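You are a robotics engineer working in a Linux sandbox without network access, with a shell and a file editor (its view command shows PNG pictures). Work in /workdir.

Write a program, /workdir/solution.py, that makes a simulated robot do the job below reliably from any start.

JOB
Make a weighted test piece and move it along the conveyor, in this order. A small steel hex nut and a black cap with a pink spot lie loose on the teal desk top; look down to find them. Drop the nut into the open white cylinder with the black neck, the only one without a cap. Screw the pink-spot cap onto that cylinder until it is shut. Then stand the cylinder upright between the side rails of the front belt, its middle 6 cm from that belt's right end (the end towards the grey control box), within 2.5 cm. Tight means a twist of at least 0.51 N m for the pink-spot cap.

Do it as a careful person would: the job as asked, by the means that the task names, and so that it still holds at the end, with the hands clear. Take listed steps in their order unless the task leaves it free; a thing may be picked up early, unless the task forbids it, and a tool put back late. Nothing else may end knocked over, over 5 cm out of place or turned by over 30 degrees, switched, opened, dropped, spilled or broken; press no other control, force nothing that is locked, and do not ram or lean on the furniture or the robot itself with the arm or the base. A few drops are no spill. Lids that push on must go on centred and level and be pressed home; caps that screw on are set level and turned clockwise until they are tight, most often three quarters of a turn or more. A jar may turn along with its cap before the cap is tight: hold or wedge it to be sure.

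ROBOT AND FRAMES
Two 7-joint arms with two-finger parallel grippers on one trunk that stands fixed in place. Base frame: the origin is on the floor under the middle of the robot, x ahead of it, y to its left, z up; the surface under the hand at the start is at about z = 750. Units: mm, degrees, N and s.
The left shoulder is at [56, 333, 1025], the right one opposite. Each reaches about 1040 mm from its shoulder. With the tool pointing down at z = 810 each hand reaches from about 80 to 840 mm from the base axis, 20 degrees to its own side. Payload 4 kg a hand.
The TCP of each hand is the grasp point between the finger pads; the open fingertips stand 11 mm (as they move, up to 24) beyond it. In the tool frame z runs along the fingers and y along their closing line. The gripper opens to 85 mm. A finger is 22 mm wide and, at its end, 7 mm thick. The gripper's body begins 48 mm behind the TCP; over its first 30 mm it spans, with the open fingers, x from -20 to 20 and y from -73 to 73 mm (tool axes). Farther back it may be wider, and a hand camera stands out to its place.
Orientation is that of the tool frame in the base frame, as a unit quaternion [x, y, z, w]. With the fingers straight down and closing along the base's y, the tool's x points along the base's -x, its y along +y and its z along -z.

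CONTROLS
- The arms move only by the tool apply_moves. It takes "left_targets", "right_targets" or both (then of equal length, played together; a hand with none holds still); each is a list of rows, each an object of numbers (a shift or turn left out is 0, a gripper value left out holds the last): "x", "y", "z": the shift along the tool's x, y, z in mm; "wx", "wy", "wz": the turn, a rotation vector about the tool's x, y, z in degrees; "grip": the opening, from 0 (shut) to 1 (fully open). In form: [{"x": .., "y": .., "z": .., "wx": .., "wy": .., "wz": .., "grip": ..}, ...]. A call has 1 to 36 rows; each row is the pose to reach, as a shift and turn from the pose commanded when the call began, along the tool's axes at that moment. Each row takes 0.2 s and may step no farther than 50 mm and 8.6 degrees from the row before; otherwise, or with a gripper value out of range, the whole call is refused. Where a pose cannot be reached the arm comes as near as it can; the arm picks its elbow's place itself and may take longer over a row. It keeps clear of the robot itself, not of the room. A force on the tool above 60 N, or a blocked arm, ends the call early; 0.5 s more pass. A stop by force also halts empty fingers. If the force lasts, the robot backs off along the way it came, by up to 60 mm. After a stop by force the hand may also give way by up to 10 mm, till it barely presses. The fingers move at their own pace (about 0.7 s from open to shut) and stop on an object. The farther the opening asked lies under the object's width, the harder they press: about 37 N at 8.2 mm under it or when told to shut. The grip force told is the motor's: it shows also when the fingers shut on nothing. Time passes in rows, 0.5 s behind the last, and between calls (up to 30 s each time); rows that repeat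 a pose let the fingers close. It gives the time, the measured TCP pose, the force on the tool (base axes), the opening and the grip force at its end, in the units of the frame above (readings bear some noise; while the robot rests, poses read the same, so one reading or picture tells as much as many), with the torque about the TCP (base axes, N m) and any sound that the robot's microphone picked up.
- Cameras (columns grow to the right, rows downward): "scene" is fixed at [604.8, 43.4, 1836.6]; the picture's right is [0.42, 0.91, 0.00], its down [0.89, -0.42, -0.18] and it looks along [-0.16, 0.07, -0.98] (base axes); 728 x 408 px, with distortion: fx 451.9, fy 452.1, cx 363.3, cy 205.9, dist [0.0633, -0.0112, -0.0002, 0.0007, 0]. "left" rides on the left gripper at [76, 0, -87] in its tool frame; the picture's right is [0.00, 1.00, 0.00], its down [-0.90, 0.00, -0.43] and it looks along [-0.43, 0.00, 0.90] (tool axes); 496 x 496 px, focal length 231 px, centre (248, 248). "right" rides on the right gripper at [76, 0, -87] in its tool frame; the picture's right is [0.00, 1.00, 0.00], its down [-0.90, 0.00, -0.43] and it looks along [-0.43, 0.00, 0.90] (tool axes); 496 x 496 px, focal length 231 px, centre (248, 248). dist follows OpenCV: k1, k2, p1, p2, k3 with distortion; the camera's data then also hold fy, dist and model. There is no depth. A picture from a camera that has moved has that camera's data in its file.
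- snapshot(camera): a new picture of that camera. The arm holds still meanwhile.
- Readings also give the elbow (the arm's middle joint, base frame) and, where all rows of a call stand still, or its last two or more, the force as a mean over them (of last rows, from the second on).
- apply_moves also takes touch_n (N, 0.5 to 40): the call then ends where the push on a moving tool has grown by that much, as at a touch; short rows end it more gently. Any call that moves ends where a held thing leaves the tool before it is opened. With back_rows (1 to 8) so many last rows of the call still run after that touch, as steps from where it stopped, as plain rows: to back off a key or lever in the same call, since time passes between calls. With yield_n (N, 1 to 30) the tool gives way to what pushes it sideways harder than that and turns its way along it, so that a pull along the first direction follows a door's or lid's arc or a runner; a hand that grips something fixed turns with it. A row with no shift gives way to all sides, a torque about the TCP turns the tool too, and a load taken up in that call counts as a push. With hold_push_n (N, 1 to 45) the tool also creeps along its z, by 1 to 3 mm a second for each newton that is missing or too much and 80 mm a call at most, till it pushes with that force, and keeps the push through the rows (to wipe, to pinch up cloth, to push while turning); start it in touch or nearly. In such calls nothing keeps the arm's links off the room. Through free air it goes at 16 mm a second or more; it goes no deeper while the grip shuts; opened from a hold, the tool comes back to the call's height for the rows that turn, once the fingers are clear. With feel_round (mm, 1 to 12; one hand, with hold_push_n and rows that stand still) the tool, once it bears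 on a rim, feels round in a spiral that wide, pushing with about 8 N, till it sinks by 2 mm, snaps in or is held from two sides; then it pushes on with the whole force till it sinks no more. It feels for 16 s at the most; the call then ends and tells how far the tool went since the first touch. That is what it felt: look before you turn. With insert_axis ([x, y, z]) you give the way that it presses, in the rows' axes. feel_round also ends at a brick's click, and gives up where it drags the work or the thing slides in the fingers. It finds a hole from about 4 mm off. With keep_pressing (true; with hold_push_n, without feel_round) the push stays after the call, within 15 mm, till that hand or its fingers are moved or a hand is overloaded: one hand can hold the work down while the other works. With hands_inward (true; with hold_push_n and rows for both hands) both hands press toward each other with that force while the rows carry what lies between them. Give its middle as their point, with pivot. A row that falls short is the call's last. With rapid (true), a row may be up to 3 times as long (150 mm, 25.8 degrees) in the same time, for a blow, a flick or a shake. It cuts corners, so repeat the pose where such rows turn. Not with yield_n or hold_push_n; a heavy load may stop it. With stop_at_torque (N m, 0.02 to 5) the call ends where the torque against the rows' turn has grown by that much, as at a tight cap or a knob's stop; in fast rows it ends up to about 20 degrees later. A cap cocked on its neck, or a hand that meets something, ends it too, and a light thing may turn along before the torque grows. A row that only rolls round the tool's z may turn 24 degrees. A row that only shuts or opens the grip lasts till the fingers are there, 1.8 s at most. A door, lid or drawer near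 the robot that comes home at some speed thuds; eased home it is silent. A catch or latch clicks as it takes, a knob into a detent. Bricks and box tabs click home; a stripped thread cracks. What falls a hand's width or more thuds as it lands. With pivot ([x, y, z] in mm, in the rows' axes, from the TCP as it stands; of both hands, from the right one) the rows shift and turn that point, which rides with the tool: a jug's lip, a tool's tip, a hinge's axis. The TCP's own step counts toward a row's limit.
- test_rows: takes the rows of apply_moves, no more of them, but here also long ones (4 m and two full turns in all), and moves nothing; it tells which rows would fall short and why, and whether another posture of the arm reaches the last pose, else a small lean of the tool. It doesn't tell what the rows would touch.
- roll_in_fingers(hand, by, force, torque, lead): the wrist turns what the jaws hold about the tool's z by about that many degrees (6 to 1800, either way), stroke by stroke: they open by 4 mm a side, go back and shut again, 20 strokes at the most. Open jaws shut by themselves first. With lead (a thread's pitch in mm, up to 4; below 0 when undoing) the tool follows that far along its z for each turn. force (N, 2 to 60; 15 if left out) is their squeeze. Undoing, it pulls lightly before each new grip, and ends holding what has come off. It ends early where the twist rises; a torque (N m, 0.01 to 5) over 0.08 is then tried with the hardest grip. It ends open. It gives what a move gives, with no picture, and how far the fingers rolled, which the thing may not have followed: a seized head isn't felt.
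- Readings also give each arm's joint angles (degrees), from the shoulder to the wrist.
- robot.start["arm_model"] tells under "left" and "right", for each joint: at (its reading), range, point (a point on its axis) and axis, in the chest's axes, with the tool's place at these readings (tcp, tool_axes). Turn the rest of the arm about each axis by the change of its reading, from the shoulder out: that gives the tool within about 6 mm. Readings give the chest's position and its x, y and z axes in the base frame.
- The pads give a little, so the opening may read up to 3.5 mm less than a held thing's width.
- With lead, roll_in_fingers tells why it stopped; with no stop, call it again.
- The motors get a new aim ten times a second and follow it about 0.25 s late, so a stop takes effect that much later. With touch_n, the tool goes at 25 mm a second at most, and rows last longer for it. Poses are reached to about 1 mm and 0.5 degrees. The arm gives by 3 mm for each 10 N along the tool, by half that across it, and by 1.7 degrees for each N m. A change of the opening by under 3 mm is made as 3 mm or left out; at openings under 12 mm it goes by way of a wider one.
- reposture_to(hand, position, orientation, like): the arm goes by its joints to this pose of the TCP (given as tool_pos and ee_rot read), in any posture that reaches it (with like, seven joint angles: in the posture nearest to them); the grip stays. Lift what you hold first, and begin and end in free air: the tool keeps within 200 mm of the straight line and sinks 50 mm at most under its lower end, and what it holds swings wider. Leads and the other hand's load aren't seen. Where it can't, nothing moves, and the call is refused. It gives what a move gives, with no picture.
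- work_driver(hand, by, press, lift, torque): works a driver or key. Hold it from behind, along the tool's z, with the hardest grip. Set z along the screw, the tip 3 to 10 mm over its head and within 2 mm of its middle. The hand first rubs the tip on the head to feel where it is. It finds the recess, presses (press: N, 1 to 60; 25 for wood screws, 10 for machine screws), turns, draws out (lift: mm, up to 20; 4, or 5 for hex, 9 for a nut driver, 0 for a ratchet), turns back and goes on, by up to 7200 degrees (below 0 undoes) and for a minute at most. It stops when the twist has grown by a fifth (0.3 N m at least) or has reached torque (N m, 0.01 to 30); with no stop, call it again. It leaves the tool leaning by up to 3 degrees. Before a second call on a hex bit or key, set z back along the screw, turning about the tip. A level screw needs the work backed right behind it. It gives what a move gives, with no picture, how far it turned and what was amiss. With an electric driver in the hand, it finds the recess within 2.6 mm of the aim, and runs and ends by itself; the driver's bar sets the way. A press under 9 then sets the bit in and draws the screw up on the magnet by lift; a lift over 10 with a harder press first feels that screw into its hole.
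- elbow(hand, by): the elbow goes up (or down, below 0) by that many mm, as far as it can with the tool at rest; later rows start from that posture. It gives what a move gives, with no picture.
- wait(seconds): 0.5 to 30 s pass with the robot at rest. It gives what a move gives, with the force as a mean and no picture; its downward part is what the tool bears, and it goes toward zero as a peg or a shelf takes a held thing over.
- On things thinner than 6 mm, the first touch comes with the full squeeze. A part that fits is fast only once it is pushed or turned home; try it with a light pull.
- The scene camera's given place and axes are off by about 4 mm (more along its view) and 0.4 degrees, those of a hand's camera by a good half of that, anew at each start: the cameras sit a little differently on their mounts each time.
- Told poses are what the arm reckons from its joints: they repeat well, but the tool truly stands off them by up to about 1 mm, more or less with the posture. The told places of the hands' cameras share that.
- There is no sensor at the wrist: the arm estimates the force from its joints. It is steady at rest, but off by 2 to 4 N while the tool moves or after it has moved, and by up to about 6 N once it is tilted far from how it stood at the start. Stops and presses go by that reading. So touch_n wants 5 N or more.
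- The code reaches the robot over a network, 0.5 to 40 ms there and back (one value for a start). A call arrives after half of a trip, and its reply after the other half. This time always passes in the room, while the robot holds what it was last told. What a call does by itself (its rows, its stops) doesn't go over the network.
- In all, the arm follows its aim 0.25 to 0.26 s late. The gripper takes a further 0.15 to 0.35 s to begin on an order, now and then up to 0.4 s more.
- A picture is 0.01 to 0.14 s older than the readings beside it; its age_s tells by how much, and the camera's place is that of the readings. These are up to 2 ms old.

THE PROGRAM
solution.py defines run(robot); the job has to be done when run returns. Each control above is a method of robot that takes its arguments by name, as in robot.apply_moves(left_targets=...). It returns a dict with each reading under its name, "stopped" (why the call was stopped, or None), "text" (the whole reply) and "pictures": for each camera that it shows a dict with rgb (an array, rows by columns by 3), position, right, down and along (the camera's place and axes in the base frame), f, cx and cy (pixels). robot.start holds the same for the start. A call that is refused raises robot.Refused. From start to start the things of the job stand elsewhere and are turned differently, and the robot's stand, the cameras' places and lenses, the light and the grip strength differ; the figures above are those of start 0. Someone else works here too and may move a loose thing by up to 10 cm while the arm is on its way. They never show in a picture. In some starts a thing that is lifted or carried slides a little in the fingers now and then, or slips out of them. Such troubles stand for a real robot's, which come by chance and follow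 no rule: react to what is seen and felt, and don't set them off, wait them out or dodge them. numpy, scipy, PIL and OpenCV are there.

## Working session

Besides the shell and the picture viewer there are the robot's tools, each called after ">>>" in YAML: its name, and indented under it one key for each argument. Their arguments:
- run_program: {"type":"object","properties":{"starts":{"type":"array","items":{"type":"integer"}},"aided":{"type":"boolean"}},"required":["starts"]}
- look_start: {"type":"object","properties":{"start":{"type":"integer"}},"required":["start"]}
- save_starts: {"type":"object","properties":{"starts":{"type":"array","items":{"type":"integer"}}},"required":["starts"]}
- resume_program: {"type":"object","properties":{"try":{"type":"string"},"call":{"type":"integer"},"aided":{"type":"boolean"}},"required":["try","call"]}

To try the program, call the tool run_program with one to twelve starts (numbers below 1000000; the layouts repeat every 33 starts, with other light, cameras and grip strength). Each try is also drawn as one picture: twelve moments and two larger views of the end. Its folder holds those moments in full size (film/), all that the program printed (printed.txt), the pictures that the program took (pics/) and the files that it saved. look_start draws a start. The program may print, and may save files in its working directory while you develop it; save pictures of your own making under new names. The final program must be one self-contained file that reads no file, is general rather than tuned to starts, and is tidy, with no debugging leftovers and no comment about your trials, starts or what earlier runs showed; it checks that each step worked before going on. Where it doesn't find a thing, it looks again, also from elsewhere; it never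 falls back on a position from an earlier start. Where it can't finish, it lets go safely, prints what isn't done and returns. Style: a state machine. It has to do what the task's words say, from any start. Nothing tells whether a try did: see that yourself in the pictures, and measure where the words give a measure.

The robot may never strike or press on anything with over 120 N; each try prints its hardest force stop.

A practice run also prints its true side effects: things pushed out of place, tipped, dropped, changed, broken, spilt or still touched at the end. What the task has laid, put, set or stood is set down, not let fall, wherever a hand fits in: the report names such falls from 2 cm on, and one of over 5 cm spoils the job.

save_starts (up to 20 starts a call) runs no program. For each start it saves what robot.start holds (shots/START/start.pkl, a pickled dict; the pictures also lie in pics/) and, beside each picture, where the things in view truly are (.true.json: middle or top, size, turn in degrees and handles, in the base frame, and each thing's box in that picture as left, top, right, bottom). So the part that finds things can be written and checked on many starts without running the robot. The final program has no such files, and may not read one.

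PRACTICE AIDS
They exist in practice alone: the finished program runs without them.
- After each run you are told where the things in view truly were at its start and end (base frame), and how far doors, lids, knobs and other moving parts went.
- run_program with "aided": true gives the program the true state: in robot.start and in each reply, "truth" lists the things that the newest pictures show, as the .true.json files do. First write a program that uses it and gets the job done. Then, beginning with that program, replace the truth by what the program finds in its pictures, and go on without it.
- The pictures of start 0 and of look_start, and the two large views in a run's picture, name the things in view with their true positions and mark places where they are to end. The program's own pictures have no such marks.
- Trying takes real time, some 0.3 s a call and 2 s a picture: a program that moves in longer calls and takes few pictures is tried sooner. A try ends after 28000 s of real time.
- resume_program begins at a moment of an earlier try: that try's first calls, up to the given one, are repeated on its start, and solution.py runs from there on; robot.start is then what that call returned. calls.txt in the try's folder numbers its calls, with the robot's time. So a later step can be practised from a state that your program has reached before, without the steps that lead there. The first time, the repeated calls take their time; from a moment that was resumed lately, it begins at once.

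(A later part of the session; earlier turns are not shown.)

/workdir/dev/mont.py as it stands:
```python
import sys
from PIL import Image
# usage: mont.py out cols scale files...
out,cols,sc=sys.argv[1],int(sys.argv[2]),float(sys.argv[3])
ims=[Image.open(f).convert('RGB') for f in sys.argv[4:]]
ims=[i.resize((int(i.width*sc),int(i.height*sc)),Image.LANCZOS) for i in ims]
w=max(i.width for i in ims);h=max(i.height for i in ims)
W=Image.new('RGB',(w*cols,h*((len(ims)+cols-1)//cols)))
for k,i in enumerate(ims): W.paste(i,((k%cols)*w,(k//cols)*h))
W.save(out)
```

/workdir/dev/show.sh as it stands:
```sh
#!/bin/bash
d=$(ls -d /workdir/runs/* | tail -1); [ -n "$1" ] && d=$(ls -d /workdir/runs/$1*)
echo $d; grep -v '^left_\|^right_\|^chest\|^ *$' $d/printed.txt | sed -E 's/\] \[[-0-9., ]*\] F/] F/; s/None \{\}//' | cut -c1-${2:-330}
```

```bash
cd /workdir
cat > dev/motion.py <<'E'
import math

import cv2
import numpy as np
from scipy import ndimage, optimize
from scipy.spatial.transform import Rotation


def at(xy, z):
    return np.array([xy[0], xy[1], z], float)


def unit(degrees):
    return np.array([math.cos(math.radians(degrees)), math.sin(math.radians(degrees))])


def attitude(yaw, tilt=0.0):
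    """Tool orientation: fingers down at tilt 0; at tilt 90 level, camera on top, pointing against yaw."""
    return Rotation.from_euler("ZY", [yaw, 180.0 + tilt], degrees=True)


class Trouble(Exception):
    """A step did not go as planned."""


class Hand:
    def __init__(self, rig, name):
        self.rig, self.name = rig, name
        self.lowest_yaw = -20.0 if name == "left" else 20.0

    def reading(self, key):
        return np.array(self.rig.reply[f"{self.name}_{key}"], float)

    @property
    def pos(self):
        return self.reading("tool_pos")

    @property
    def rot(self):
        return Rotation.from_quat(self.reading("ee_rot"))

    @property
    def opening(self):
        return float(self.reading("opening"))

    @property
    def yaw(self):
        y = self.rot.apply([0, 1, 0])
        return (math.degrees(math.atan2(-y[0], y[1])) - self.lowest_yaw) % 360 + self.lowest_yaw

    @property
    def tilt(self):
        return math.degrees(math.atan2(self.rot.apply([1, 0, 0])[2], -self.rot.apply([0, 0, 1])[2]))

    def play(self, rows, **options):
        return self.rig.call("apply_moves", **{f"{self.name}_targets": rows}, **options)["stopped"]

    def set_opening(self, width):
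        self.play([{"grip": width / 85}])

    def go(self, *points, yaw=None, tilt=None, opening=None, step=40.0, **options):
        yaw = self.yaw if yaw is None else yaw
        tilt = (0.0 if abs(self.tilt) < 5 else self.tilt) if tilt is None else tilt
        path = np.array([self.pos, *points], float)
        lengths = np.linalg.norm(np.diff(path, axis=0), axis=1) + 1e-6
        angles, turn = np.array([self.yaw, self.tilt]), np.array([yaw - self.yaw, tilt - self.tilt])
        poses = []
        for a, b, length in zip(path, path[1:], lengths):
            share = turn * length / lengths.sum()
            count = math.ceil(max(length / step, np.linalg.norm(share) / 7.5))
            poses += [(a + (b - a) * k / count, angles + share * k / count) for k in range(1, count + 1)]
            angles = angles + share
        while poses:
            origin, back, first = self.pos, self.rot.inv(), poses[0][1]
            rows = []
            while poses and len(rows) < 36 and np.linalg.norm(poses[0][1] - first) < 160:
                point, angles = poses.pop(0)
                values = [*back.apply(point - origin), *(back * attitude(*angles)).as_rotvec(degrees=True)]
                rows.append(dict(zip(("x", "y", "z", "wx", "wy", "wz"), map(float, values))))
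            if opening is not None:
                rows[0]["grip"] = opening / 85
            stopped = self.play(rows, **options)
            if stopped:
                return stopped
        return None

    def settle(self, point, within=0.8, **pose):
        for _ in range(4):
            stopped = self.go(point, **pose)
            if stopped or np.linalg.norm(self.pos - point) < within:
                return stopped
E
cat dev/motion.py > solution.py; cat >> solution.py <<'E'

import json
class Rig:
    def __init__(s, robot):
        s.robot=robot; s.reply=robot.start; s.left=Hand(s,'left'); s.right=Hand(s,'right'); s.T={}; s.note(robot.start); s.log=[]
    def note(s,r):
        for t in r.get('truth',[]):
            n={'nut':'nut','pink-spot cap':'cap','pink-topped cylinder':'cyl','front belt right end':'goal'}.get(t['name'])
            if n: s.T[n]=(t.get('centre') or t['top'])+[t['yaw'],t.get('tilt',0)]
    def call(s,name,**kw):
        r=s.reply=getattr(s.robot,name)(**kw); s.note(r)
        h=kw.get('hand') or ('right' if 'right_targets' in kw else 'left')
        print(r['clock'],name[:5],h[0],r[h+'_tool_pos'],'F',r[h+'_force'],'Tz',r[h+'_wrist_torque'][2],'o',r[h+'_opening'],r[h+'_finger_force'],'q',[round(x) for x in r[h+'_joint angles']],'|',*[f"{n}{[round(x) for x in s.T[n]]}" for n in ('nut','cap','cyl') if n in s.T],'|',r['stopped'] or '',{k:v for k,v in r.items() if not k.startswith(('left_','right_','chest','left joints','right joints','stop')) and k not in ('text','truth','pictures','clock')} or '')
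        return r
    def snap(s,cam,tag):
        r=s.robot.snapshot(camera=cam); s.note(r); p=r['pictures'][cam]
        f=f'd{len(s.log):02d}_{tag}_{cam}'; s.log.append(f); print('SNAP',f)
        cv2.imwrite(f+'.png',p['rgb'][...,::-1])
        d={k:(v.tolist() if hasattr(v,'tolist') else v) for k,v in p.items() if k!='rgb'}; d['T']=s.T
        if cam!='scene': d['tcp']=s.reply[cam+'_tool_pos']; d['rot']=s.reply[cam+'_ee_rot']; d['opening']=s.reply[cam+'_opening']
        json.dump(d,open(f+'.json','w'))
    def xy(s,n): return np.array(s.T[n][:2])

def run(robot):
    try: main(robot)
    except Trouble as e: print('TROUBLE',e)
    print(' '*3000)

def main(robot):
    g=Rig(robot); L,R=g.left,g.right
    L.go([600,230,1060]); R.go([580,-170,1060]); g.snap('left','survey'); g.snap('right','survey')
    R.go([450,-450,1080],yaw=270); g.snap('right','survey')
    g.call('reposture_to',hand='right',position=[620,-640,1100],orientation=list(attitude(150,84).as_quat()),like=[-30,20,0,120,0,-50,0])
    def pick(n,w):
        for k in range(3):
            p=g.xy(n); L.go(at(L.pos,max(L.pos[2],900)),at(p,900),at(p,830),yaw=90,opening=85); g.snap('left',n)
            if np.linalg.norm(p-g.xy(n))>3: continue
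            if g.T[n][2]>760 or g.T[n][4]>20: raise Trouble('odd '+n)
            yaw=210+(g.T[n][3]-210)%60 if n=='nut' else 205
            L.go(at(p,830),yaw=yaw); g.snap('left',n)
            L.settle(at(p,795),yaw=yaw,opening=w,within=1.5); g.snap('left',n+'near')
            if np.linalg.norm(p-g.xy(n))>3: continue
            L.go(at(p,765),step=2.5,touch_n=8); L.go(at(p,L.pos[2]+(3 if n=='nut' else 4.7)))
            L.set_opening(0)
            if L.opening<5: continue
            g.snap('left',n+'grip')
            if L.go(at(p,797)): continue
            c=g.xy('cyl')
            yaw=90 if n=='nut' else 205
            if L.go(at([c[0]-170,c[1]-40],797),yaw=yaw) or L.go(at([c[0]-170,c[1]-40],950),at(c+unit(yaw)*30,950)):
                g.snap('left','lost'); g.snap('scene','lost'); continue
            g.snap('left','cyl'+n)
            if np.linalg.norm(c-g.xy('cyl'))>3:
                L.go(at(g.xy('cyl')+unit(yaw)*30,950)); g.snap('left','cyl'+n)
            return
        raise Trouble('pick')
    pick('nut',36)
    c=g.xy('cyl')-(g.xy('nut')-L.pos[:2]); dz=L.pos[2]-g.T['nut'][2]
    L.settle(at(c,905+dz)); L.set_opening(30)
    L.go(at(c,945),at(c+unit(90)*76,940),opening=85); g.snap('left','inside')
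    L.go(at(c-[150,0],960))
    pick('cap',56)
    c=g.xy('cyl'); a=c-(g.xy('cap')-L.pos[:2]); dz=L.pos[2]-g.T['cap'][2]
    L.settle(at(a,910+dz),within=1.2); L.go(at(a,890+dz),step=1.5,touch_n=8); L.go(L.pos+[0,0,1.5])
    R.go(at(c+unit(205)*130,960),yaw=205,tilt=84); R.go(at(c+unit(205)*70,876)); g.snap('right','side')
    R.go(at(c,869),step=5,touch_n=12,yaw=205,tilt=84); R.set_opening(0); g.snap('right','hold')
    if L.pos[2]>902+dz: L.play([{}]*5,hold_push_n=8,feel_round=5)
    else: L.go(at(L.pos,890+dz),step=1.5,touch_n=8)
    if L.pos[2]>901+dz: raise Trouble('not seated')
    g.snap('right','seated')
    def turn(deg,step,push=0,**kw):
        return L.play([{'wz':step*i,'z':push+3*step*i/360} for i in range(1,round(deg/step)+1)],**kw)
    z=L.pos[2]; a=g.xy('cap'); st=turn(40,8,stop_at_torque=.4)
    def regrip():
        L.set_opening(50); L.settle(at(a,z-1.5),yaw=250); L.set_opening(0)
    for k in range(6):
        if st: break
        regrip(); st=turn(90,6,stop_at_torque=.4)
    for k in range(3):
        regrip(); L.play([{'z':2.},{'z':4.},{'z':5.}])
        st=turn(72,2,push=0,stop_at_torque=.9)
        print('REL',(g.T['cyl'][3]-g.T['cap'][3])%360)
        if st: break
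    L.set_opening(56); L.go(at(a,990)); L.go(at([c[0]-100,c[1]+170],1080),yaw=205)
    g.snap('right','capped')
    goal=g.xy('goal')
    st=R.go(R.pos+[0,0,6],step=3) or R.go(at([goal[0],c[1]-40],875),at(goal+[0,200],875),step=12,yaw=190); g.snap('right','carry')
    st=st or R.go(at(goal,875),step=12,yaw=170); g.snap('right','carry')
    if st: g.snap('scene','lost'); raise Trouble(st)
    R.go(at(goal,860),step=1,touch_n=7); R.set_opening(85)
    R.go(at(goal+unit(170)*70,880)); g.snap('right','placed'); R.go(at(goal+unit(170)*70,990)); g.snap('right','placed'); g.snap('scene','placed')
E
```

```text
(no output)
```

>>> run_program:
  starts: [1,3,5,7,9,15]
  aided: true

```text
start 1: the program ran to its end; ended at 144 s after 88 calls; force stops 0; side effects: none; picture: runs/012_start1/film.png
truly, at the start (base frame, mm): nut middle [282.0, -227.0, 754.0], turned 32.0 degrees; pink-topped cylinder middle [650.0, 289.0, 864.0], turned -90.0 degrees; front belt right end top [648.0, -130.0, 829.0], turned -90.0 degrees; pink-spot cap middle [470.0, -70.0, 756.0], turned -90.0 degrees
truly, at the end (base frame, mm): nut middle [648.0, -131.0, 837.0], turned -148.0 degrees; pink-topped cylinder middle [649.0, -130.0, 864.0], turned -145.0 degrees; front belt right end top [648.0, -130.0, 829.0], turned -90.0 degrees; pink-spot cap middle [649.0, -130.0, 896.0], turned -51.0 degrees; front drive wheel middle [640.0, -166.0, 801.0], turned to 0.0 degrees (shut 0.0, open 360.0); sensor lead middle [634.0, -178.0, 759.0]; control lead middle [729.0, -187.0, 788.0]; speed table note middle [569.0, -271.0, 751.0], its own corners [[516.0, -221.0, 750.0], [516.0, -321.0, 750.0], [621.0, -321.0, 750.0], [621.0, -221.0, 750.0]], 100% lying open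; pin note middle [661.0, -261.0, 750.0], its own corners [[637.0, -220.0, 750.0], [656.0, -308.0, 750.0], [686.0, -301.0, 750.0], [667.0, -213.0, 750.0]], 100% lying open; front idler wheel middle [641.0, 309.0, 801.0], turned to 0.0 degrees (shut 0.0, open 360.0); wiring list middle [807.0, -256.0, 750.0], turned -87.0 degrees; rear drive wheel middle [893.0, -154.0, 801.0], turned to 0.0 degrees (shut 0.0, open 360.0); mains cord middle [725.0, -428.0, 757.0]; black laptop middle [803.0, -428.0, 760.0], turned -80.0 degrees
truly, parts that move: rear idler wheel turns from 0 (shut) to 360 (open) degrees: 0 at the start, 0 to 0 on the way, 0 at the end; front drive wheel turns from 0 (shut) to 360 (open) degrees: 0 at the start, 0 to 0 on the way, 0 at the end; power switch turns from -11 (shut) to 11 (open) degrees: 11 at the start, 11 to 11 on the way, 11 at the end; front belt selector turns from -45 (shut) to 45 (open) degrees: 0 at the start, 0 to 0 on the way, 0 at the end; rear belt selector turns from -45 (shut) to 45 (open) degrees: 0 at the start, 0 to 0 on the way, 0 at the end; rear drive wheel turns from 0 (shut) to 360 (open) degrees: 0 at the start, 0 to 0 on the way, 0 at the end; jog button slides from 0 (shut) to 3 (open) mm: -0 at the start, -0 to -0 on the way, -0 at the end; speed dial turns from 0 (shut) to 180 (open) degrees: 90 at the start, 90 to 90 on the way, 90 at the end

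start 3: the program ran to its end; ended at 146 s after 91 calls; force stops 0; side effects: none; picture: runs/012_start3/film.png
truly, at the start (base frame, mm): nut middle [436.0, -128.0, 754.0], turned -87.0 degrees; pink-topped cylinder middle [600.0, 289.0, 864.0], turned -90.0 degrees; front belt right end top [598.0, -130.0, 829.0], turned -90.0 degrees; pink-spot cap middle [420.0, -70.0, 756.0], turned -90.0 degrees; front idler wheel middle [591.0, 309.0, 801.0], turned to 0.0 degrees (shut 0.0, open 360.0); front drive wheel middle [590.0, -166.0, 801.0], turned to 0.0 degrees (shut 0.0, open 360.0)
truly, at the end (base frame, mm): nut middle [602.0, -126.0, 841.0], turned 152.0 degrees; pink-topped cylinder middle [600.0, -129.0, 864.0], turned -147.0 degrees; front belt right end top [598.0, -130.0, 829.0], turned -90.0 degrees; pink-spot cap middle [600.0, -129.0, 896.0], turned -51.0 degrees; front drive wheel middle [590.0, -166.0, 801.0], turned to 0.0 degrees (shut 0.0, open 360.0); sensor lead middle [584.0, -178.0, 759.0]; control lead middle [679.0, -187.0, 788.0]; speed table note middle [519.0, -271.0, 751.0], its own corners [[466.0, -221.0, 750.0], [466.0, -321.0, 750.0], [571.0, -321.0, 750.0], [571.0, -221.0, 750.0]], 100% lying open; pin note middle [611.0, -261.0, 750.0], its own corners [[587.0, -220.0, 750.0], [606.0, -308.0, 750.0], [636.0, -301.0, 750.0], [617.0, -213.0, 750.0]], 100% lying open; power switch middle [559.0, -360.0, 796.0], turned to 11.0 degrees (shut -11.0, open 11.0); front belt selector middle [496.0, -372.0, 802.0], turned to 0.0 degrees (shut -45.0, open 45.0); front idler wheel middle [591.0, 309.0, 801.0], turned to 0.0 degrees (shut 0.0, open 360.0); wiring list middle [757.0, -256.0, 750.0], turned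 -87.0 degrees; rear belt selector middle [496.0, -438.0, 802.0], turned to 0.0 degrees (shut -45.0, open 45.0); mains cord middle [675.0, -428.0, 757.0]; jog button middle [559.0, -485.0, 794.0], slid to -0.0 (shut 0.0, open 3.0)
truly, parts that move: front idler wheel turns from 0 (shut) to 360 (open) degrees: 0 at the start, 0 to 0 on the way, 0 at the end; front drive wheel turns from 0 (shut) to 360 (open) degrees: 0 at the start, 0 to 0 on the way, 0 at the end; rear idler wheel turns from 0 (shut) to 360 (open) degrees: 0 at the start, 0 to 0 on the way, 0 at the end; power switch turns from -11 (shut) to 11 (open) degrees: 11 at the start, 11 to 11 on the way, 11 at the end; front belt selector turns from -45 (shut) to 45 (open) degrees: 0 at the start, 0 to 0 on the way, 0 at the end; rear belt selector turns from -45 (shut) to 45 (open) degrees: 0 at the start, 0 to 0 on the way, 0 at the end; rear drive wheel turns from 0 (shut) to 360 (open) degrees: 0 at the start, 0 to 0 on the way, 0 at the end; speed dial turns from 0 (shut) to 180 (open) degrees: 90 at the start, 90 to 90 on the way, 90 at the end

start 5: the program ran to its end; ended at 141 s after 87 calls; force stops 0; side effects: none; picture: runs/012_start5/film.png
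truly, at the start (base frame, mm): nut middle [361.0, -228.0, 754.0], turned -61.0 degrees; pink-topped cylinder middle [700.0, 289.0, 864.0], turned -90.0 degrees; front belt right end top [698.0, -130.0, 829.0], turned -90.0 degrees; pink-spot cap middle [520.0, -70.0, 756.0], turned -90.0 degrees
truly, at the end (base frame, mm): nut middle [700.0, -130.0, 837.0], turned 95.0 degrees; pink-topped cylinder middle [700.0, -130.0, 864.0], turned -145.0 degrees; front belt right end top [698.0, -130.0, 829.0], turned -90.0 degrees; pink-spot cap middle [700.0, -130.0, 896.0], turned -43.0 degrees; front drive wheel middle [690.0, -166.0, 801.0], turned to 0.0 degrees (shut 0.0, open 360.0); sensor lead middle [684.0, -178.0, 759.0]; control lead middle [779.0, -187.0, 788.0]; speed table note middle [619.0, -271.0, 751.0], its own corners [[566.0, -221.0, 750.0], [566.0, -321.0, 750.0], [671.0, -321.0, 750.0], [671.0, -221.0, 750.0]], 100% lying open; pin note middle [711.0, -261.0, 750.0], its own corners [[687.0, -220.0, 750.0], [706.0, -308.0, 750.0], [736.0, -301.0, 750.0], [717.0, -213.0, 750.0]], 100% lying open; power switch middle [659.0, -360.0, 796.0], turned to 11.0 degrees (shut -11.0, open 11.0); front belt selector middle [596.0, -372.0, 802.0], turned to 0.0 degrees (shut -45.0, open 45.0); front idler wheel middle [691.0, 309.0, 801.0], turned to 0.0 degrees (shut 0.0, open 360.0); wiring list middle [857.0, -256.0, 750.0], turned -87.0 degrees; rear belt selector middle [596.0, -438.0, 802.0], turned to 0.0 degrees (shut -45.0, open 45.0); mains cord middle [775.0, -428.0, 757.0]; jog button middle [659.0, -485.0, 794.0], slid to -0.0 (shut 0.0, open 3.0)
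truly, parts that move: front idler wheel turns from 0 (shut) to 360 (open) degrees: 0 at the start, 0 to 0 on the way, 0 at the end; rear idler wheel turns from 0 (shut) to 360 (open) degrees: 0 at the start, 0 to 0 on the way, 0 at the end; front drive wheel turns from 0 (shut) to 360 (open) degrees: 0 at the start, 0 to 0 on the way, 0 at the end; front belt selector turns from -45 (shut) to 45 (open) degrees: 0 at the start, 0 to 0 on the way, 0 at the end; power switch turns from -11 (shut) to 11 (open) degrees: 11 at the start, 11 to 11 on the way, 11 at the end; rear belt selector turns from -45 (shut) to 45 (open) degrees: 0 at the start, 0 to 0 on the way, 0 at the end; jog button slides from 0 (shut) to 3 (open) mm: -0 at the start, -0 to -0 on the way, -0 at the end; speed dial turns from 0 (shut) to 180 (open) degrees: 90 at the start, 90 to 90 on the way, 90 at the end

start 7: the program ran to its end; ended at 156 s after 92 calls; force stops 0; side effects: none; picture: runs/012_start7/film.png
truly, at the start (base frame, mm): nut middle [277.0, -257.0, 754.0], turned 54.0 degrees; pink-topped cylinder middle [650.0, 239.0, 864.0], turned -90.0 degrees; front belt right end top [648.0, -180.0, 829.0], turned -90.0 degrees; pink-spot cap middle [470.0, -120.0, 756.0], turned -90.0 degrees; front drive wheel middle [640.0, -216.0, 801.0], turned to 0.0 degrees (shut 0.0, open 360.0); front belt selector middle [546.0, -422.0, 802.0], turned to 0.0 degrees (shut -45.0, open 45.0); speed table note middle [569.0, -321.0, 751.0], its own corners [[516.0, -271.0, 750.0], [516.0, -371.0, 750.0], [621.0, -371.0, 750.0], [621.0, -271.0, 750.0]], 100% lying open; sensor lead middle [634.0, -228.0, 759.0]; power switch middle [609.0, -410.0, 796.0], turned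 to 11.0 degrees (shut -11.0, open 11.0); rear belt selector middle [546.0, -488.0, 802.0], turned to 0.0 degrees (shut -45.0, open 45.0)
truly, at the end (base frame, mm): nut middle [652.0, -182.0, 837.0], turned -147.0 degrees; pink-topped cylinder middle [652.0, -181.0, 864.0], turned -147.0 degrees; front belt right end top [648.0, -180.0, 829.0], turned -90.0 degrees; pink-spot cap middle [652.0, -181.0, 896.0], turned -52.0 degrees; front drive wheel middle [640.0, -216.0, 801.0], turned to 0.0 degrees (shut 0.0, open 360.0); sensor lead middle [634.0, -228.0, 759.0]; control lead middle [729.0, -237.0, 788.0]; speed table note middle [569.0, -321.0, 751.0], its own corners [[516.0, -271.0, 750.0], [516.0, -371.0, 750.0], [621.0, -371.0, 750.0], [621.0, -271.0, 750.0]], 100% lying open; pin note middle [661.0, -311.0, 750.0], its own corners [[637.0, -270.0, 750.0], [656.0, -358.0, 750.0], [686.0, -351.0, 750.0], [667.0, -263.0, 750.0]], 100% lying open; power switch middle [609.0, -410.0, 796.0], turned to 11.0 degrees (shut -11.0, open 11.0); front belt selector middle [546.0, -422.0, 802.0], turned to 0.0 degrees (shut -45.0, open 45.0); front idler wheel middle [641.0, 259.0, 801.0], turned to 0.0 degrees (shut 0.0, open 360.0); wiring list middle [807.0, -306.0, 750.0], turned -87.0 degrees; rear belt selector middle [546.0, -488.0, 802.0], turned to 0.0 degrees (shut -45.0, open 45.0); mains cord middle [724.0, -478.0, 757.0]; speed dial middle [546.0, -554.0, 802.0], turned to 90.0 degrees (shut 0.0, open 180.0)
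truly, parts that move: front drive wheel turns from 0 (shut) to 360 (open) degrees: 0 at the start, 0 to 0 on the way, 0 at the end; front belt selector turns from -45 (shut) to 45 (open) degrees: 0 at the start, 0 to 0 on the way, 0 at the end; power switch turns from -11 (shut) to 11 (open) degrees: 11 at the start, 11 to 11 on the way, 11 at the end; rear belt selector turns from -45 (shut) to 45 (open) degrees: 0 at the start, 0 to 0 on the way, 0 at the end; front idler wheel turns from 0 (shut) to 360 (open) degrees: 0 at the start, 0 to 0 on the way, 0 at the end; rear idler wheel turns from 0 (shut) to 360 (open) degrees: 0 at the start, 0 to 0 on the way, 0 at the end; speed dial turns from 0 (shut) to 180 (open) degrees: 90 at the start, 90 to 90 on the way, 90 at the end; jog button slides from 0 (shut) to 3 (open) mm: -0 at the start, -0 to -0 on the way, -0 at the end

start 9: the program ran to its end; ended at 42 s after 26 calls; force stops 0; side effects: none; picture: runs/012_start9/film.png
truly, at the start (base frame, mm): nut middle [212.0, -159.0, 754.0], turned 76.0 degrees; pink-topped cylinder middle [600.0, 289.0, 864.0], turned -90.0 degrees; front belt right end top [598.0, -130.0, 829.0], turned -90.0 degrees; pink-spot cap middle [420.0, -70.0, 756.0], turned -90.0 degrees
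truly, at the end (base frame, mm): nut middle [403.0, 171.0, 754.0], turned -59.0 degrees; pink-topped cylinder middle [600.0, 289.0, 864.0], turned -90.0 degrees; front belt right end top [598.0, -130.0, 829.0], turned -90.0 degrees; front idler wheel middle [591.0, 309.0, 801.0], turned to 0.0 degrees (shut 0.0, open 360.0); pink-spot cap middle [420.0, -70.0, 756.0], turned -90.0 degrees; mains plug middle [765.0, -675.0, 788.0], turned -90.0 degrees; rear belt selector middle [496.0, -438.0, 802.0], turned to 0.0 degrees (shut -45.0, open 45.0); mains cord middle [675.0, -428.0, 757.0]; pass bin middle [545.0, -855.0, 775.0], turned -90.0 degrees; laptop lid middle [886.0, -404.0, 885.0], turned to 100.9 degrees (shut 0.0, open 135.0); front drive wheel middle [590.0, -166.0, 801.0], turned to 0.0 degrees (shut 0.0, open 360.0); power switch middle [559.0, -360.0, 796.0], turned to 11.0 degrees (shut -11.0, open 11.0); front belt selector middle [496.0, -372.0, 802.0], turned to 0.0 degrees (shut -45.0, open 45.0); black laptop middle [753.0, -428.0, 760.0], turned -80.0 degrees; sensor lead middle [584.0, -178.0, 759.0]; rear idler wheel middle [843.0, 318.0, 801.0], turned to 0.0 degrees (shut 0.0, open 360.0)
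truly, parts that move: front idler wheel turns from 0 (shut) to 360 (open) degrees: 0 at the start, 0 to 0 on the way, 0 at the end; rear idler wheel turns from 0 (shut) to 360 (open) degrees: 0 at the start, 0 to 0 on the way, 0 at the end; front drive wheel turns from 0 (shut) to 360 (open) degrees: 0 at the start, 0 to 0 on the way, 0 at the end; power switch turns from -11 (shut) to 11 (open) degrees: 11 at the start, 11 to 11 on the way, 11 at the end; front belt selector turns from -45 (shut) to 45 (open) degrees: 0 at the start, 0 to 0 on the way, 0 at the end; rear belt selector turns from -45 (shut) to 45 (open) degrees: 0 at the start, 0 to 0 on the way, 0 at the end; speed dial turns from 0 (shut) to 180 (open) degrees: 90 at the start, 90 to 90 on the way, 90 at the end; jog button slides from 0 (shut) to 3 (open) mm: -0 at the start, -0 to -0 on the way, -0 at the end

start 15: the program crashed; ended at 17 s after 11 calls; force stops 0; side effects: none; picture: runs/012_start15/film.png
truly, at the start (base frame, mm): nut middle [436.0, 49.0, 754.0], turned -167.0 degrees; pink-topped cylinder middle [649.0, 339.0, 864.0], turned -90.0 degrees; front belt right end top [648.0, -80.0, 829.0], turned -90.0 degrees; pink-spot cap middle [470.0, -20.0, 756.0], turned -90.0 degrees; front drive wheel middle [641.0, -116.0, 801.0], turned to 0.0 degrees (shut 0.0, open 360.0); front idler wheel middle [641.0, 359.0, 801.0], turned to 0.0 degrees (shut 0.0, open 360.0); sensor lead middle [634.0, -128.0, 759.0]; speed table note middle [569.0, -221.0, 751.0], its own corners [[517.0, -171.0, 750.0], [516.0, -271.0, 750.0], [621.0, -271.0, 750.0], [622.0, -171.0, 750.0]], 100% lying open; front belt selector middle [546.0, -322.0, 802.0], turned to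 0.0 degrees (shut -45.0, open 45.0)
truly, at the end (base frame, mm): nut middle [436.0, 49.0, 754.0], turned -167.0 degrees; pink-topped cylinder middle [649.0, 339.0, 864.0], turned -90.0 degrees; front belt right end top [648.0, -80.0, 829.0], turned -90.0 degrees; blue-spot cap middle [561.0, -617.0, 821.0], turned -90.0 degrees; emergency stop button middle [608.0, -521.0, 819.0], slid to 0.0 (shut 0.0, open 6.0); pink-spot cap middle [470.0, -20.0, 756.0], turned -90.0 degrees; yellow-topped cylinder middle [629.0, -617.0, 789.0], turned 10.0 degrees; blue-topped cylinder middle [561.0, -617.0, 789.0], turned -90.0 degrees; green-topped cylinder middle [561.0, -689.0, 789.0], turned -40.0 degrees; mode dial middle [546.0, -519.0, 802.0], turned to 0.0 degrees (shut 0.0, open 60.0); grey test piece tray middle [595.0, -653.0, 759.0], turned -90.0 degrees; reset button middle [609.0, -470.0, 794.0], slid to -0.0 (shut 0.0, open 3.0); front drive wheel middle [641.0, -116.0, 801.0], turned to 0.0 degrees (shut 0.0, open 360.0); speed dial middle [546.0, -454.0, 802.0], turned to 90.0 degrees (shut 0.0, open 180.0); mains plug middle [815.0, -625.0, 788.0], turned -90.0 degrees; jog button middle [609.0, -435.0, 794.0], slid to -0.0 (shut 0.0, open 3.0)
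truly, parts that move: front drive wheel turns from 0 (shut) to 360 (open) degrees: 0 at the start, 0 to 0 on the way, 0 at the end; front idler wheel turns from 0 (shut) to 360 (open) degrees: 0 at the start, 0 to 0 on the way, 0 at the end; front belt selector turns from -45 (shut) to 45 (open) degrees: 0 at the start, 0 to 0 on the way, 0 at the end; rear idler wheel turns from 0 (shut) to 360 (open) degrees: 0 at the start, 0 to 0 on the way, 0 at the end; power switch turns from -11 (shut) to 11 (open) degrees: 11 at the start, 11 to 11 on the way, 11 at the end; rear belt selector turns from -45 (shut) to 45 (open) degrees: 0 at the start, 0 to 0 on the way, 0 at the end; jog button slides from 0 (shut) to 3 (open) mm: -0 at the start, -0 to -0 on the way, -0 at the end; speed dial turns from 0 (shut) to 180 (open) degrees: 90 at the start, 90 to 90 on the way, 90 at the end
 34, -7, 58, 4, 89, 161] | nut[436, 49, 754, -167, 0] cap[470, -20, 756, -90, 0] cyl[649, 339, 864, -90, 0] |  
SNAP d00_survey_left
SNAP d01_survey_right
6.6 apply r [448.4, -449.1, 1081.4] F [1.6, -0.2, -0.2] Tz 0.01 o 85.2 0.0 q [-5, 13, 16, 86, -4, 82, 111] | nut[436, 49, 754, -167, 0] cap[470, -20, 756, -90, 0] cyl[649, 339, 864, -90, 0] |  
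SNAP d02_survey_right
14.2 repos r [620.0, -639.7, 1099.7] F [-0.2, -1.8, 0.3] Tz 0.49 o 85.2 0.1 q [-31, 25, -3, 126, -3, -55, 3] | nut[436, 49, 754, -167, 0] cap[470, -20, 756, -90, 0] cyl[649, 339, 864, -90, 0] |  
16.0 apply l [536.8, 161.3, 998.0] F [-0.3, 0.9, 0.8] Tz 0.22 o 85.2 0.0 q [56, 69, 115, 79, -73, 117, -175] | nut[436, 49, 754, -167, 0] cap[470, -20, 756, -90, 0] cyl[649, 339, 864, -90, 0] |  {'left hand out of reach, approached as far as the arm can': 'row 5 (row 5: joint 6, 7 at its end (1 is at the shoulder); short by 5.0 mm and 1.0 degrees)'}
SNAP d03_nut_left
16.8 apply l [536.0, 162.2, 997.6] F [-0.3, 1.4, 1.1] Tz -0.14 o 85.2 0.1 q [56, 69, 115, 79, -72, 117, -175] | nut[436, 49, 754, -167, 0] cap[470, -20, 756, -90, 0] cyl[649, 339, 864, -90, 0] |  {'left hand out of reach, approached as far as the arm can': 'row 1 (row 1: joint 6, 7 at its end (1 is at the shoulder); short by 7.0 mm and 7.0 degrees)'}
Traceback (most recent call last):
  File "solution.py", line 116, in run
    try: main(robot)
         ~~~~^^^^^^^
  File "solution.py", line 148, in main
    pick('nut',36)
    ~~~~^^^^^^^^^^
  File "solution.py", line 131, in pick
    L.go(at(p,830),yaw=yaw); g.snap('left',n)
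    ~~~~^^^^^^^^^^^^^^^^^^^
  File "solution.py", line 82, in go
    stopped = self.play(rows, **options)
  File "solution.py", line 56, in play
    return self.rig.call("apply_moves", **{f"{self.name}_targets": rows}, **options)["stopped"]
           ~~~~~~~~~~~~~^^^^^^^^^^^^^^^^^^^^^^^^^^^^^^^^^^^^^^^^^^^^^^^^^^^^^^^^^^^^
  File "solution.py", line 102, in call
    r=s.reply=getattr(s.robot,name)(**kw); s.note(r)
              ~~~~~~~~~~~~~~~~~~~~~^^^^^^
Refused: row 1 steps farther than a row can; nothing moved
```

```bash
cd /workdir
cp solution.py dev/proto.py; head -2 runs/012_start15/printed.txt | cut -c1-250; echo; grep -v SNAP runs/012_start9/printed.txt | tail -n +8 | sed -E 's/ cap\[.*\] \|/ |/' | cut -c1-330; echo; grep -v SNAP runs/012_start7/printed.txt | tail -n 24 | sed -E 's/nut\[[^]]*\]//; s/; the commanded.*//' | cut -c1-250; grep -h REL runs/012*/printed.txt; for s in 1 3 5 7; do grep -h ' o 16' runs/012_start$s/printed.txt | head -1 | cut -c1-90; done
```

```text
1.9 apply l [599.9, 230.0, 1059.2] F [-0.6, 0.5, 0.8] Tz 0.04 o 85.2 0.0 q [39, 45, 70, 58, -42, 100, -164] | nut[436, 49, 754, -167, 0] cap[470, -20, 756, -90, 0] cyl[649, 339, 864, -90, 0] |  
3.4 apply r [580.5, -170.5, 1059.7] F [-0.5, -0.5, 0.1] Tz -0.03 o 85.2 0.0 q [14, 34, -7, 58, 4, 89, 161] | nut[436, 49, 754, -167, 0] cap[470, -20, 756, -90, 0] cyl[649, 339, 864, -90, 0] |  

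29.0 apply l [274.3, -194.1, 829.4] F [1.3, -1.1, 0.6] Tz 0.06 o 85.3 0.0 q [94, 56, 54, 79, -46, 69, -106] | nut[275, -194, 754, 85, 0] |  
29.9 apply l [275.5, -194.4, 829.6] F [1.6, -0.4, -0.6] Tz 0.01 o 85.3 0.0 q [95, 57, 57, 79, -48, 70, -120] | nut[275, -194, 754, 85, 0] |  
31.4 apply l [274.6, -193.3, 795.8] F [2.0, 0.4, -1.3] Tz 0.03 o 36.4 0.0 q [95, 59, 54, 80, -50, 66, -118] | nut[275, -194, 754, 85, 0] |  
34.4 apply l [274.9, -193.9, 773.0] F [1.5, 1.2, 2.1] Tz 0.04 o 36.4 0.1 q [94, 61, 54, 81, -52, 64, -117] | nut[275, -194, 754, 85, 0] | stopped in row 12 (left hand): the force on the tool changed by as much as was asked; the commanded pose now lies on the row's line, as far along as the tool got 
35.2 apply l [274.8, -193.8, 776.5] F [0.8, 0.5, -1.1] Tz 0.09 o 36.4 0.0 q [94, 61, 54, 81, -52, 65, -117] | nut[275, -194, 754, 85, 0] |  
36.5 apply l [274.8, -193.8, 776.4] F [0.7, 0.5, -1.1] Tz 0.1 o 16.4 34.4 q [94, 61, 54, 81, -52, 65, -117] | nut[275, -194, 754, 85, 0] |  
37.3 apply l [275.0, -194.1, 796.9] F [-0.2, -0.4, -2.2] Tz 0.12 o 16.4 34.5 q [95, 59, 55, 80, -50, 67, -118] | nut[275, -194, 775, 85, 0] |  
42.2 apply l [417.4, 211.5, 797.3] F [4.0, 0.1, -0.8] Tz 0.26 o 0.0 25.2 q [26, 32, 11, 119, -12, 30, 69] | nut[403, 171, 754, -59, 0] | stopped in row 22 (left hand): the held thing left the tool; the commanded pose is now the measured one 
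TROUBLE pick
                                                                                                                                                                                                                                                                                                                                          

108.7 apply l [649.5, 238.8, 913.0] F [0.7, -1.5, -0.6] Tz 0.1 o 50.1 0.1 q [21, 46, 27, 64, -20, 74, -66] |  cap[650, 239, 897, 140, 0] cyl[650, 239, 864, -90, 0] |  
110.4 apply l [649.7, 239.1, 913.5] F [-0.1, -1.1, -0.4] Tz 0.14 o 37.2 29.9 q [21, 46, 27, 64, -20, 74, -66] |  cap[650, 239, 897, 140, 0] cyl[650, 239, 864, -90, 0] |  
113.9 apply l [649.9, 238.9, 912.7] F [-1.1, -2.1, 2.6] Tz 0.15 o 37.2 29.2 q [12, 45, 7, 63, -5, 72, 15] |  cap[650, 239, 896, 50, 0] cyl[650, 239, 864, -90, 0] |  
115.0 apply l [649.8, 239.0, 912.5] F [0.1, -0.8, 0.1] Tz 0.12 o 50.4 0.0 q [12, 45, 7, 63, -5, 72, 15] |  cap[650, 239, 896, 50, 0] cyl[650, 239, 864, -90, 0] |  
118.1 apply l [650.3, 239.3, 913.0] F [0.7, -0.5, 0.1] Tz 0.21 o 50.4 0.1 q [21, 46, 27, 64, -20, 74, -66] |  cap[650, 239, 896, 50, 0] cyl[650, 239, 864, -90, 0] |  
119.8 apply l [650.1, 239.5, 913.1] F [-0.5, -0.4, 0.4] Tz 0.23 o 37.2 29.9 q [21, 46, 27, 64, -20, 74, -66] |  cap[650, 239, 896, 50, 0] cyl[650, 239, 864, -90, 0] |  
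121.9 apply l [649.9, 238.9, 912.9] F [-1.8, -1.1, -0.4] Tz -0.08 o 37.2 30.2 q [18, 46, 19, 63, -14, 73, -31] |  cap[649, 239, 896, 11, 0] cyl[649, 239, 864, -91, 0] | stopped in row 8 (left hand): the torque grew by the amount asked
123.2 apply l [649.9, 239.0, 912.9] F [-0.7, -1.7, -0.6] Tz 0.19 o 50.1 0.1 q [18, 46, 20, 63, -14, 73, -31] |  cap[649, 239, 896, 10, 0] cyl[649, 239, 864, -92, 0] |  
124.9 apply l [650.3, 238.8, 913.3] F [0.9, -1.1, 1.2] Tz 0.25 o 50.1 0.0 q [22, 47, 28, 64, -21, 74, -66] |  cap[649, 239, 896, 10, 0] cyl[649, 239, 864, -92, 0] |  
126.8 apply l [649.9, 239.4, 913.6] F [-0.3, -0.9, 1.2] Tz 0.16 o 37.2 29.9 q [22, 47, 28, 64, -21, 74, -66] |  cap[650, 238, 896, 10, 0] cyl[650, 239, 864, -92, 0] |  
127.9 apply l [650.2, 239.3, 913.4] F [-2.4, -0.3, 8.4] Tz 0.15 o 37.2 29.4 q [21, 47, 28, 64, -21, 74, -66] |  cap[650, 238, 896, 10, 0] cyl[650, 238, 864, -92, 0] |  
134.8 apply l [652.1, 239.6, 913.1] F [-1.0, -0.4, 0.0] Tz 0.23 o 37.2 28.5 q [17, 46, 18, 64, -14, 72, -31] |  cap[651, 239, 896, -20, 0] cyl[652, 239, 864, -115, 0] | stopped in row 22 (left hand): the torque grew by the amount asked
REL 265.0
136.1 apply l [652.1, 239.7, 913.1] F [-0.5, -0.9, -0.4] Tz 0.14 o 56.0 0.0 q [17, 46, 18, 64, -14, 72, -31] |  cap[651, 239, 896, -20, 0] cyl[652, 239, 864, -115, 0] |  
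137.1 apply l [650.1, 239.2, 990.6] F [0.6, -1.2, -0.4] Tz 0.26 o 56.0 0.0 q [16, 43, 19, 54, -13, 84, -32] |  cap[651, 239, 896, -20, 0] cyl[652, 239, 864, -115, 0] |  
138.8 apply l [549.0, 408.4, 1079.3] F [-1.9, -0.7, -1.1] Tz 0.1 o 56.0 0.0 q [2, 26, 19, 68, -8, 88, -10] |  cap[651, 239, 896, -20, 0] cyl[652, 239, 864, -115, 0] |  
139.9 apply r [648.6, 238.4, 873.8] F [-2.1, -4.1, 0.2] Tz 0.44 o 38.1 27.3 q [35, 77, -40, 82, -23, -75, 45] |  cap[651, 239, 902, -20, 0] cyl[651, 239, 870, -115, 0] |  
144.4 apply r [647.7, 20.4, 875.9] F [-1.2, -2.7, 0.9] Tz 0.31 o 38.1 27.5 q [20, 71, -38, 110, -24, -95, 34] |  cap[651, 20, 904, -32, 0] cyl[651, 20, 872, -127, 0] |  
148.4 apply r [649.0, -180.0, 875.0] F [-2.1, -2.6, -1.7] Tz 0.43 o 38.1 27.8 q [13, 68, -30, 121, -35, -105, 19] |  cap[652, -181, 903, -52, 0] cyl[652, -181, 871, -147, 0] |  
151.6 apply r [649.1, -180.2, 867.9] F [-2.8, -3.9, -0.1] Tz 0.75 o 38.1 27.7 q [13, 70, -30, 121, -34, -105, 19] |  cap[652, -181, 896, -52, 0] cyl[652, -181, 864, -147, 0] | stopped in row 13 (right hand): the force on the tool changed by as much a
152.9 apply r [649.0, -180.2, 867.6] F [-2.9, -4.0, -0.6] Tz 0.77 o 85.1 0.0 q [13, 70, -30, 121, -34, -105, 19] |  cap[652, -181, 896, -52, 0] cyl[652, -181, 864, -147, 0] |  
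153.8 apply r [579.3, -168.7, 880.1] F [-1.1, -3.5, -1.3] Tz 0.46 o 85.1 0.1 q [25, 67, -24, 130, -47, -110, 5] |  cap[652, -181, 896, -52, 0] cyl[652, -181, 864, -147, 0] |  
155.7 apply r [579.0, -166.9, 989.2] F [-1.8, -5.1, -2.8] Tz 0.71 o 85.1 0.0 q [28, 45, -22, 133, -54, -94, 12] |  cap[652, -181, 896, -52, 0] cyl[652, -181, 864, -147, 0] |  
                                                                                                                                                                                                                                                          
REL 267.0
REL 263.0
REL 258.0
REL 265.0
28.9 apply l [281.6, -226.7, 776.0] F [1.6, -0.6, 0.3] Tz -0.11 o 16.0 39.6 q [76, 55, 15,
29.4 apply l [360.8, -227.6, 775.7] F [-1.0, 1.4, 0.3] Tz -0.09 o 16.0 33.8 q [76, 62, 34,
40.4 apply l [280.8, -337.0, 776.5] F [-1.0, -0.5, 1.1] Tz 0.08 o 16.0 29.8 q [82, 73, 42,
```

```bash
cd /workdir; for s in 1 3 5; do grep -v SNAP runs/012_start$s/printed.txt | grep -B0 'torque grew\|sank' | sed -E 's/nut\[[^]]*\]//; s/; the commanded pose is now the measured one//; s/q \[[^]]*\]//' | cut -c1-290; echo; done;  for s in 1 3 5 7 9; do grep -o 'nut\[[^]]*\]' runs/012_start$s/printed.txt | uniq -c | head -3 | tr '\n' ' '; echo; done; grep -v SNAP runs/012_start7/printed.txt | sed -n 5,12p | sed -E 's/ cap\[.*\] \|/ |/; s/F .*\] \| nut/nut/' | cut -c1-200; grep -v SNAP runs/012_start9/printed.txt | sed -n 5,8p | sed -E 's/ cap\[.*\] \|/ |/; s/F .*\] \| nut/nut/'| cut -c1-200; cd runs/012_start7;  python3 /workdir/dev/mont.py /workdir/pics/a.png 5 0.75 $(ls d*.png | grep -v 'scene\|nut_\|cap_\|near\|grip') $(ls d*cyl*.png)
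```

```text
110.3 apply l [649.1, 288.6, 913.7] F [0.5, -1.6, -0.5] Tz -0.22 o 37.1 40.0  |  cap[650, 289, 896, 21, 0] cyl[650, 289, 864, -90, 0] | stopped in row 7 (left hand): the torque grew by the amount asked 
--
123.2 apply l [649.5, 288.9, 913.7] F [-0.4, -0.4, -0.1] Tz 0.04 o 37.1 39.2  |  cap[650, 289, 896, -19, 0] cyl[650, 289, 864, -112, 0] | stopped in row 22 (left hand): the torque grew by the amount asked 

112.5 apply l [600.4, 288.2, 915.2] F [0.0, 0.6, 0.7] Tz -0.26 o 37.1 30.2  |  cap[599, 288, 896, 16, 0] cyl[599, 288, 864, -90, 0] | stopped in row 7 (left hand): the torque grew by the amount asked 
--
125.3 apply l [602.2, 288.7, 915.4] F [-0.5, 0.0, 2.7] Tz 0.05 o 37.1 29.4  |  cap[600, 289, 896, -18, 0] cyl[601, 289, 865, -115, 0] | stopped in row 20 (left hand): the torque grew by the amount asked 

109.6 apply l [699.5, 287.1, 912.9] F [-1.2, 0.1, -0.1] Tz -0.38 o 37.1 33.5  |  cap[700, 287, 896, 11, 0] cyl[700, 287, 864, -93, 0] | stopped in row 8 (left hand): the torque grew by the amount asked 
--
120.8 apply l [700.3, 287.3, 913.5] F [-1.8, 0.8, 0.8] Tz 0.05 o 37.1 33.9  |  cap[700, 287, 896, -10, 0] cyl[700, 287, 864, -112, 0] | stopped in row 12 (left hand): the torque grew by the amount asked 

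     10 nut[282, -227, 754, 32, 0]       1 nut[282, -227, 775, 32, 0]       1 nut[479, 249, 774, -89, 0] 
      9 nut[436, -128, 754, -87, 0]       1 nut[435, -127, 754, -86, 1]       1 nut[435, -127, 775, -86, 0] 
     10 nut[361, -228, 754, -61, 0]       1 nut[361, -229, 776, -61, 1]       1 nut[531, 249, 774, 150, 1] 
      6 nut[277, -257, 754, 54, 0]       7 nut[281, -337, 754, 58, 0]       1 nut[282, -336, 774, 58, 0] 
      4 nut[212, -159, 754, 76, 0]       1 nut[243, -176, 754, 83, 0]       8 nut[275, -194, 754, 85, 0] 
18.9 apply l [276.7, -257.4, 830.4] nut[277, -257, 754, 54, 0] |  
23.5 apply l [277.0, -256.6, 830.2] nut[277, -257, 754, 54, 0] |  
24.9 apply l [277.1, -257.1, 794.5] nut[281, -337, 754, 58, 0] |  
29.7 apply l [280.4, -337.0, 831.1] nut[281, -337, 754, 58, 0] |  
34.2 apply l [281.2, -337.0, 830.1] nut[281, -337, 754, 58, 0] |  
35.5 apply l [281.5, -336.5, 794.6] nut[281, -337, 754, 58, 0] |  
38.5 apply l [280.8, -337.1, 772.7] nut[281, -337, 754, 58, 0] | stopped in row 12 (left hand): the force on the tool changed by as much as was asked; the commanded pose now lies on the row's line, as
39.2 apply l [280.8, -337.2, 776.4] nut[281, -337, 754, 58, 0] |  
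20.5 apply l [211.5, -158.5, 830.3] nut[243, -176, 754, 83, 0] |  
22.3 apply l [249.2, -180.3, 830.8] nut[275, -194, 754, 85, 0] |  
23.9 apply l [275.1, -194.1, 830.1] nut[275, -194, 754, 85, 0] |  
29.0 apply l [274.3, -194.1, 829.4] nut[275, -194, 754, 85, 0] |  
```

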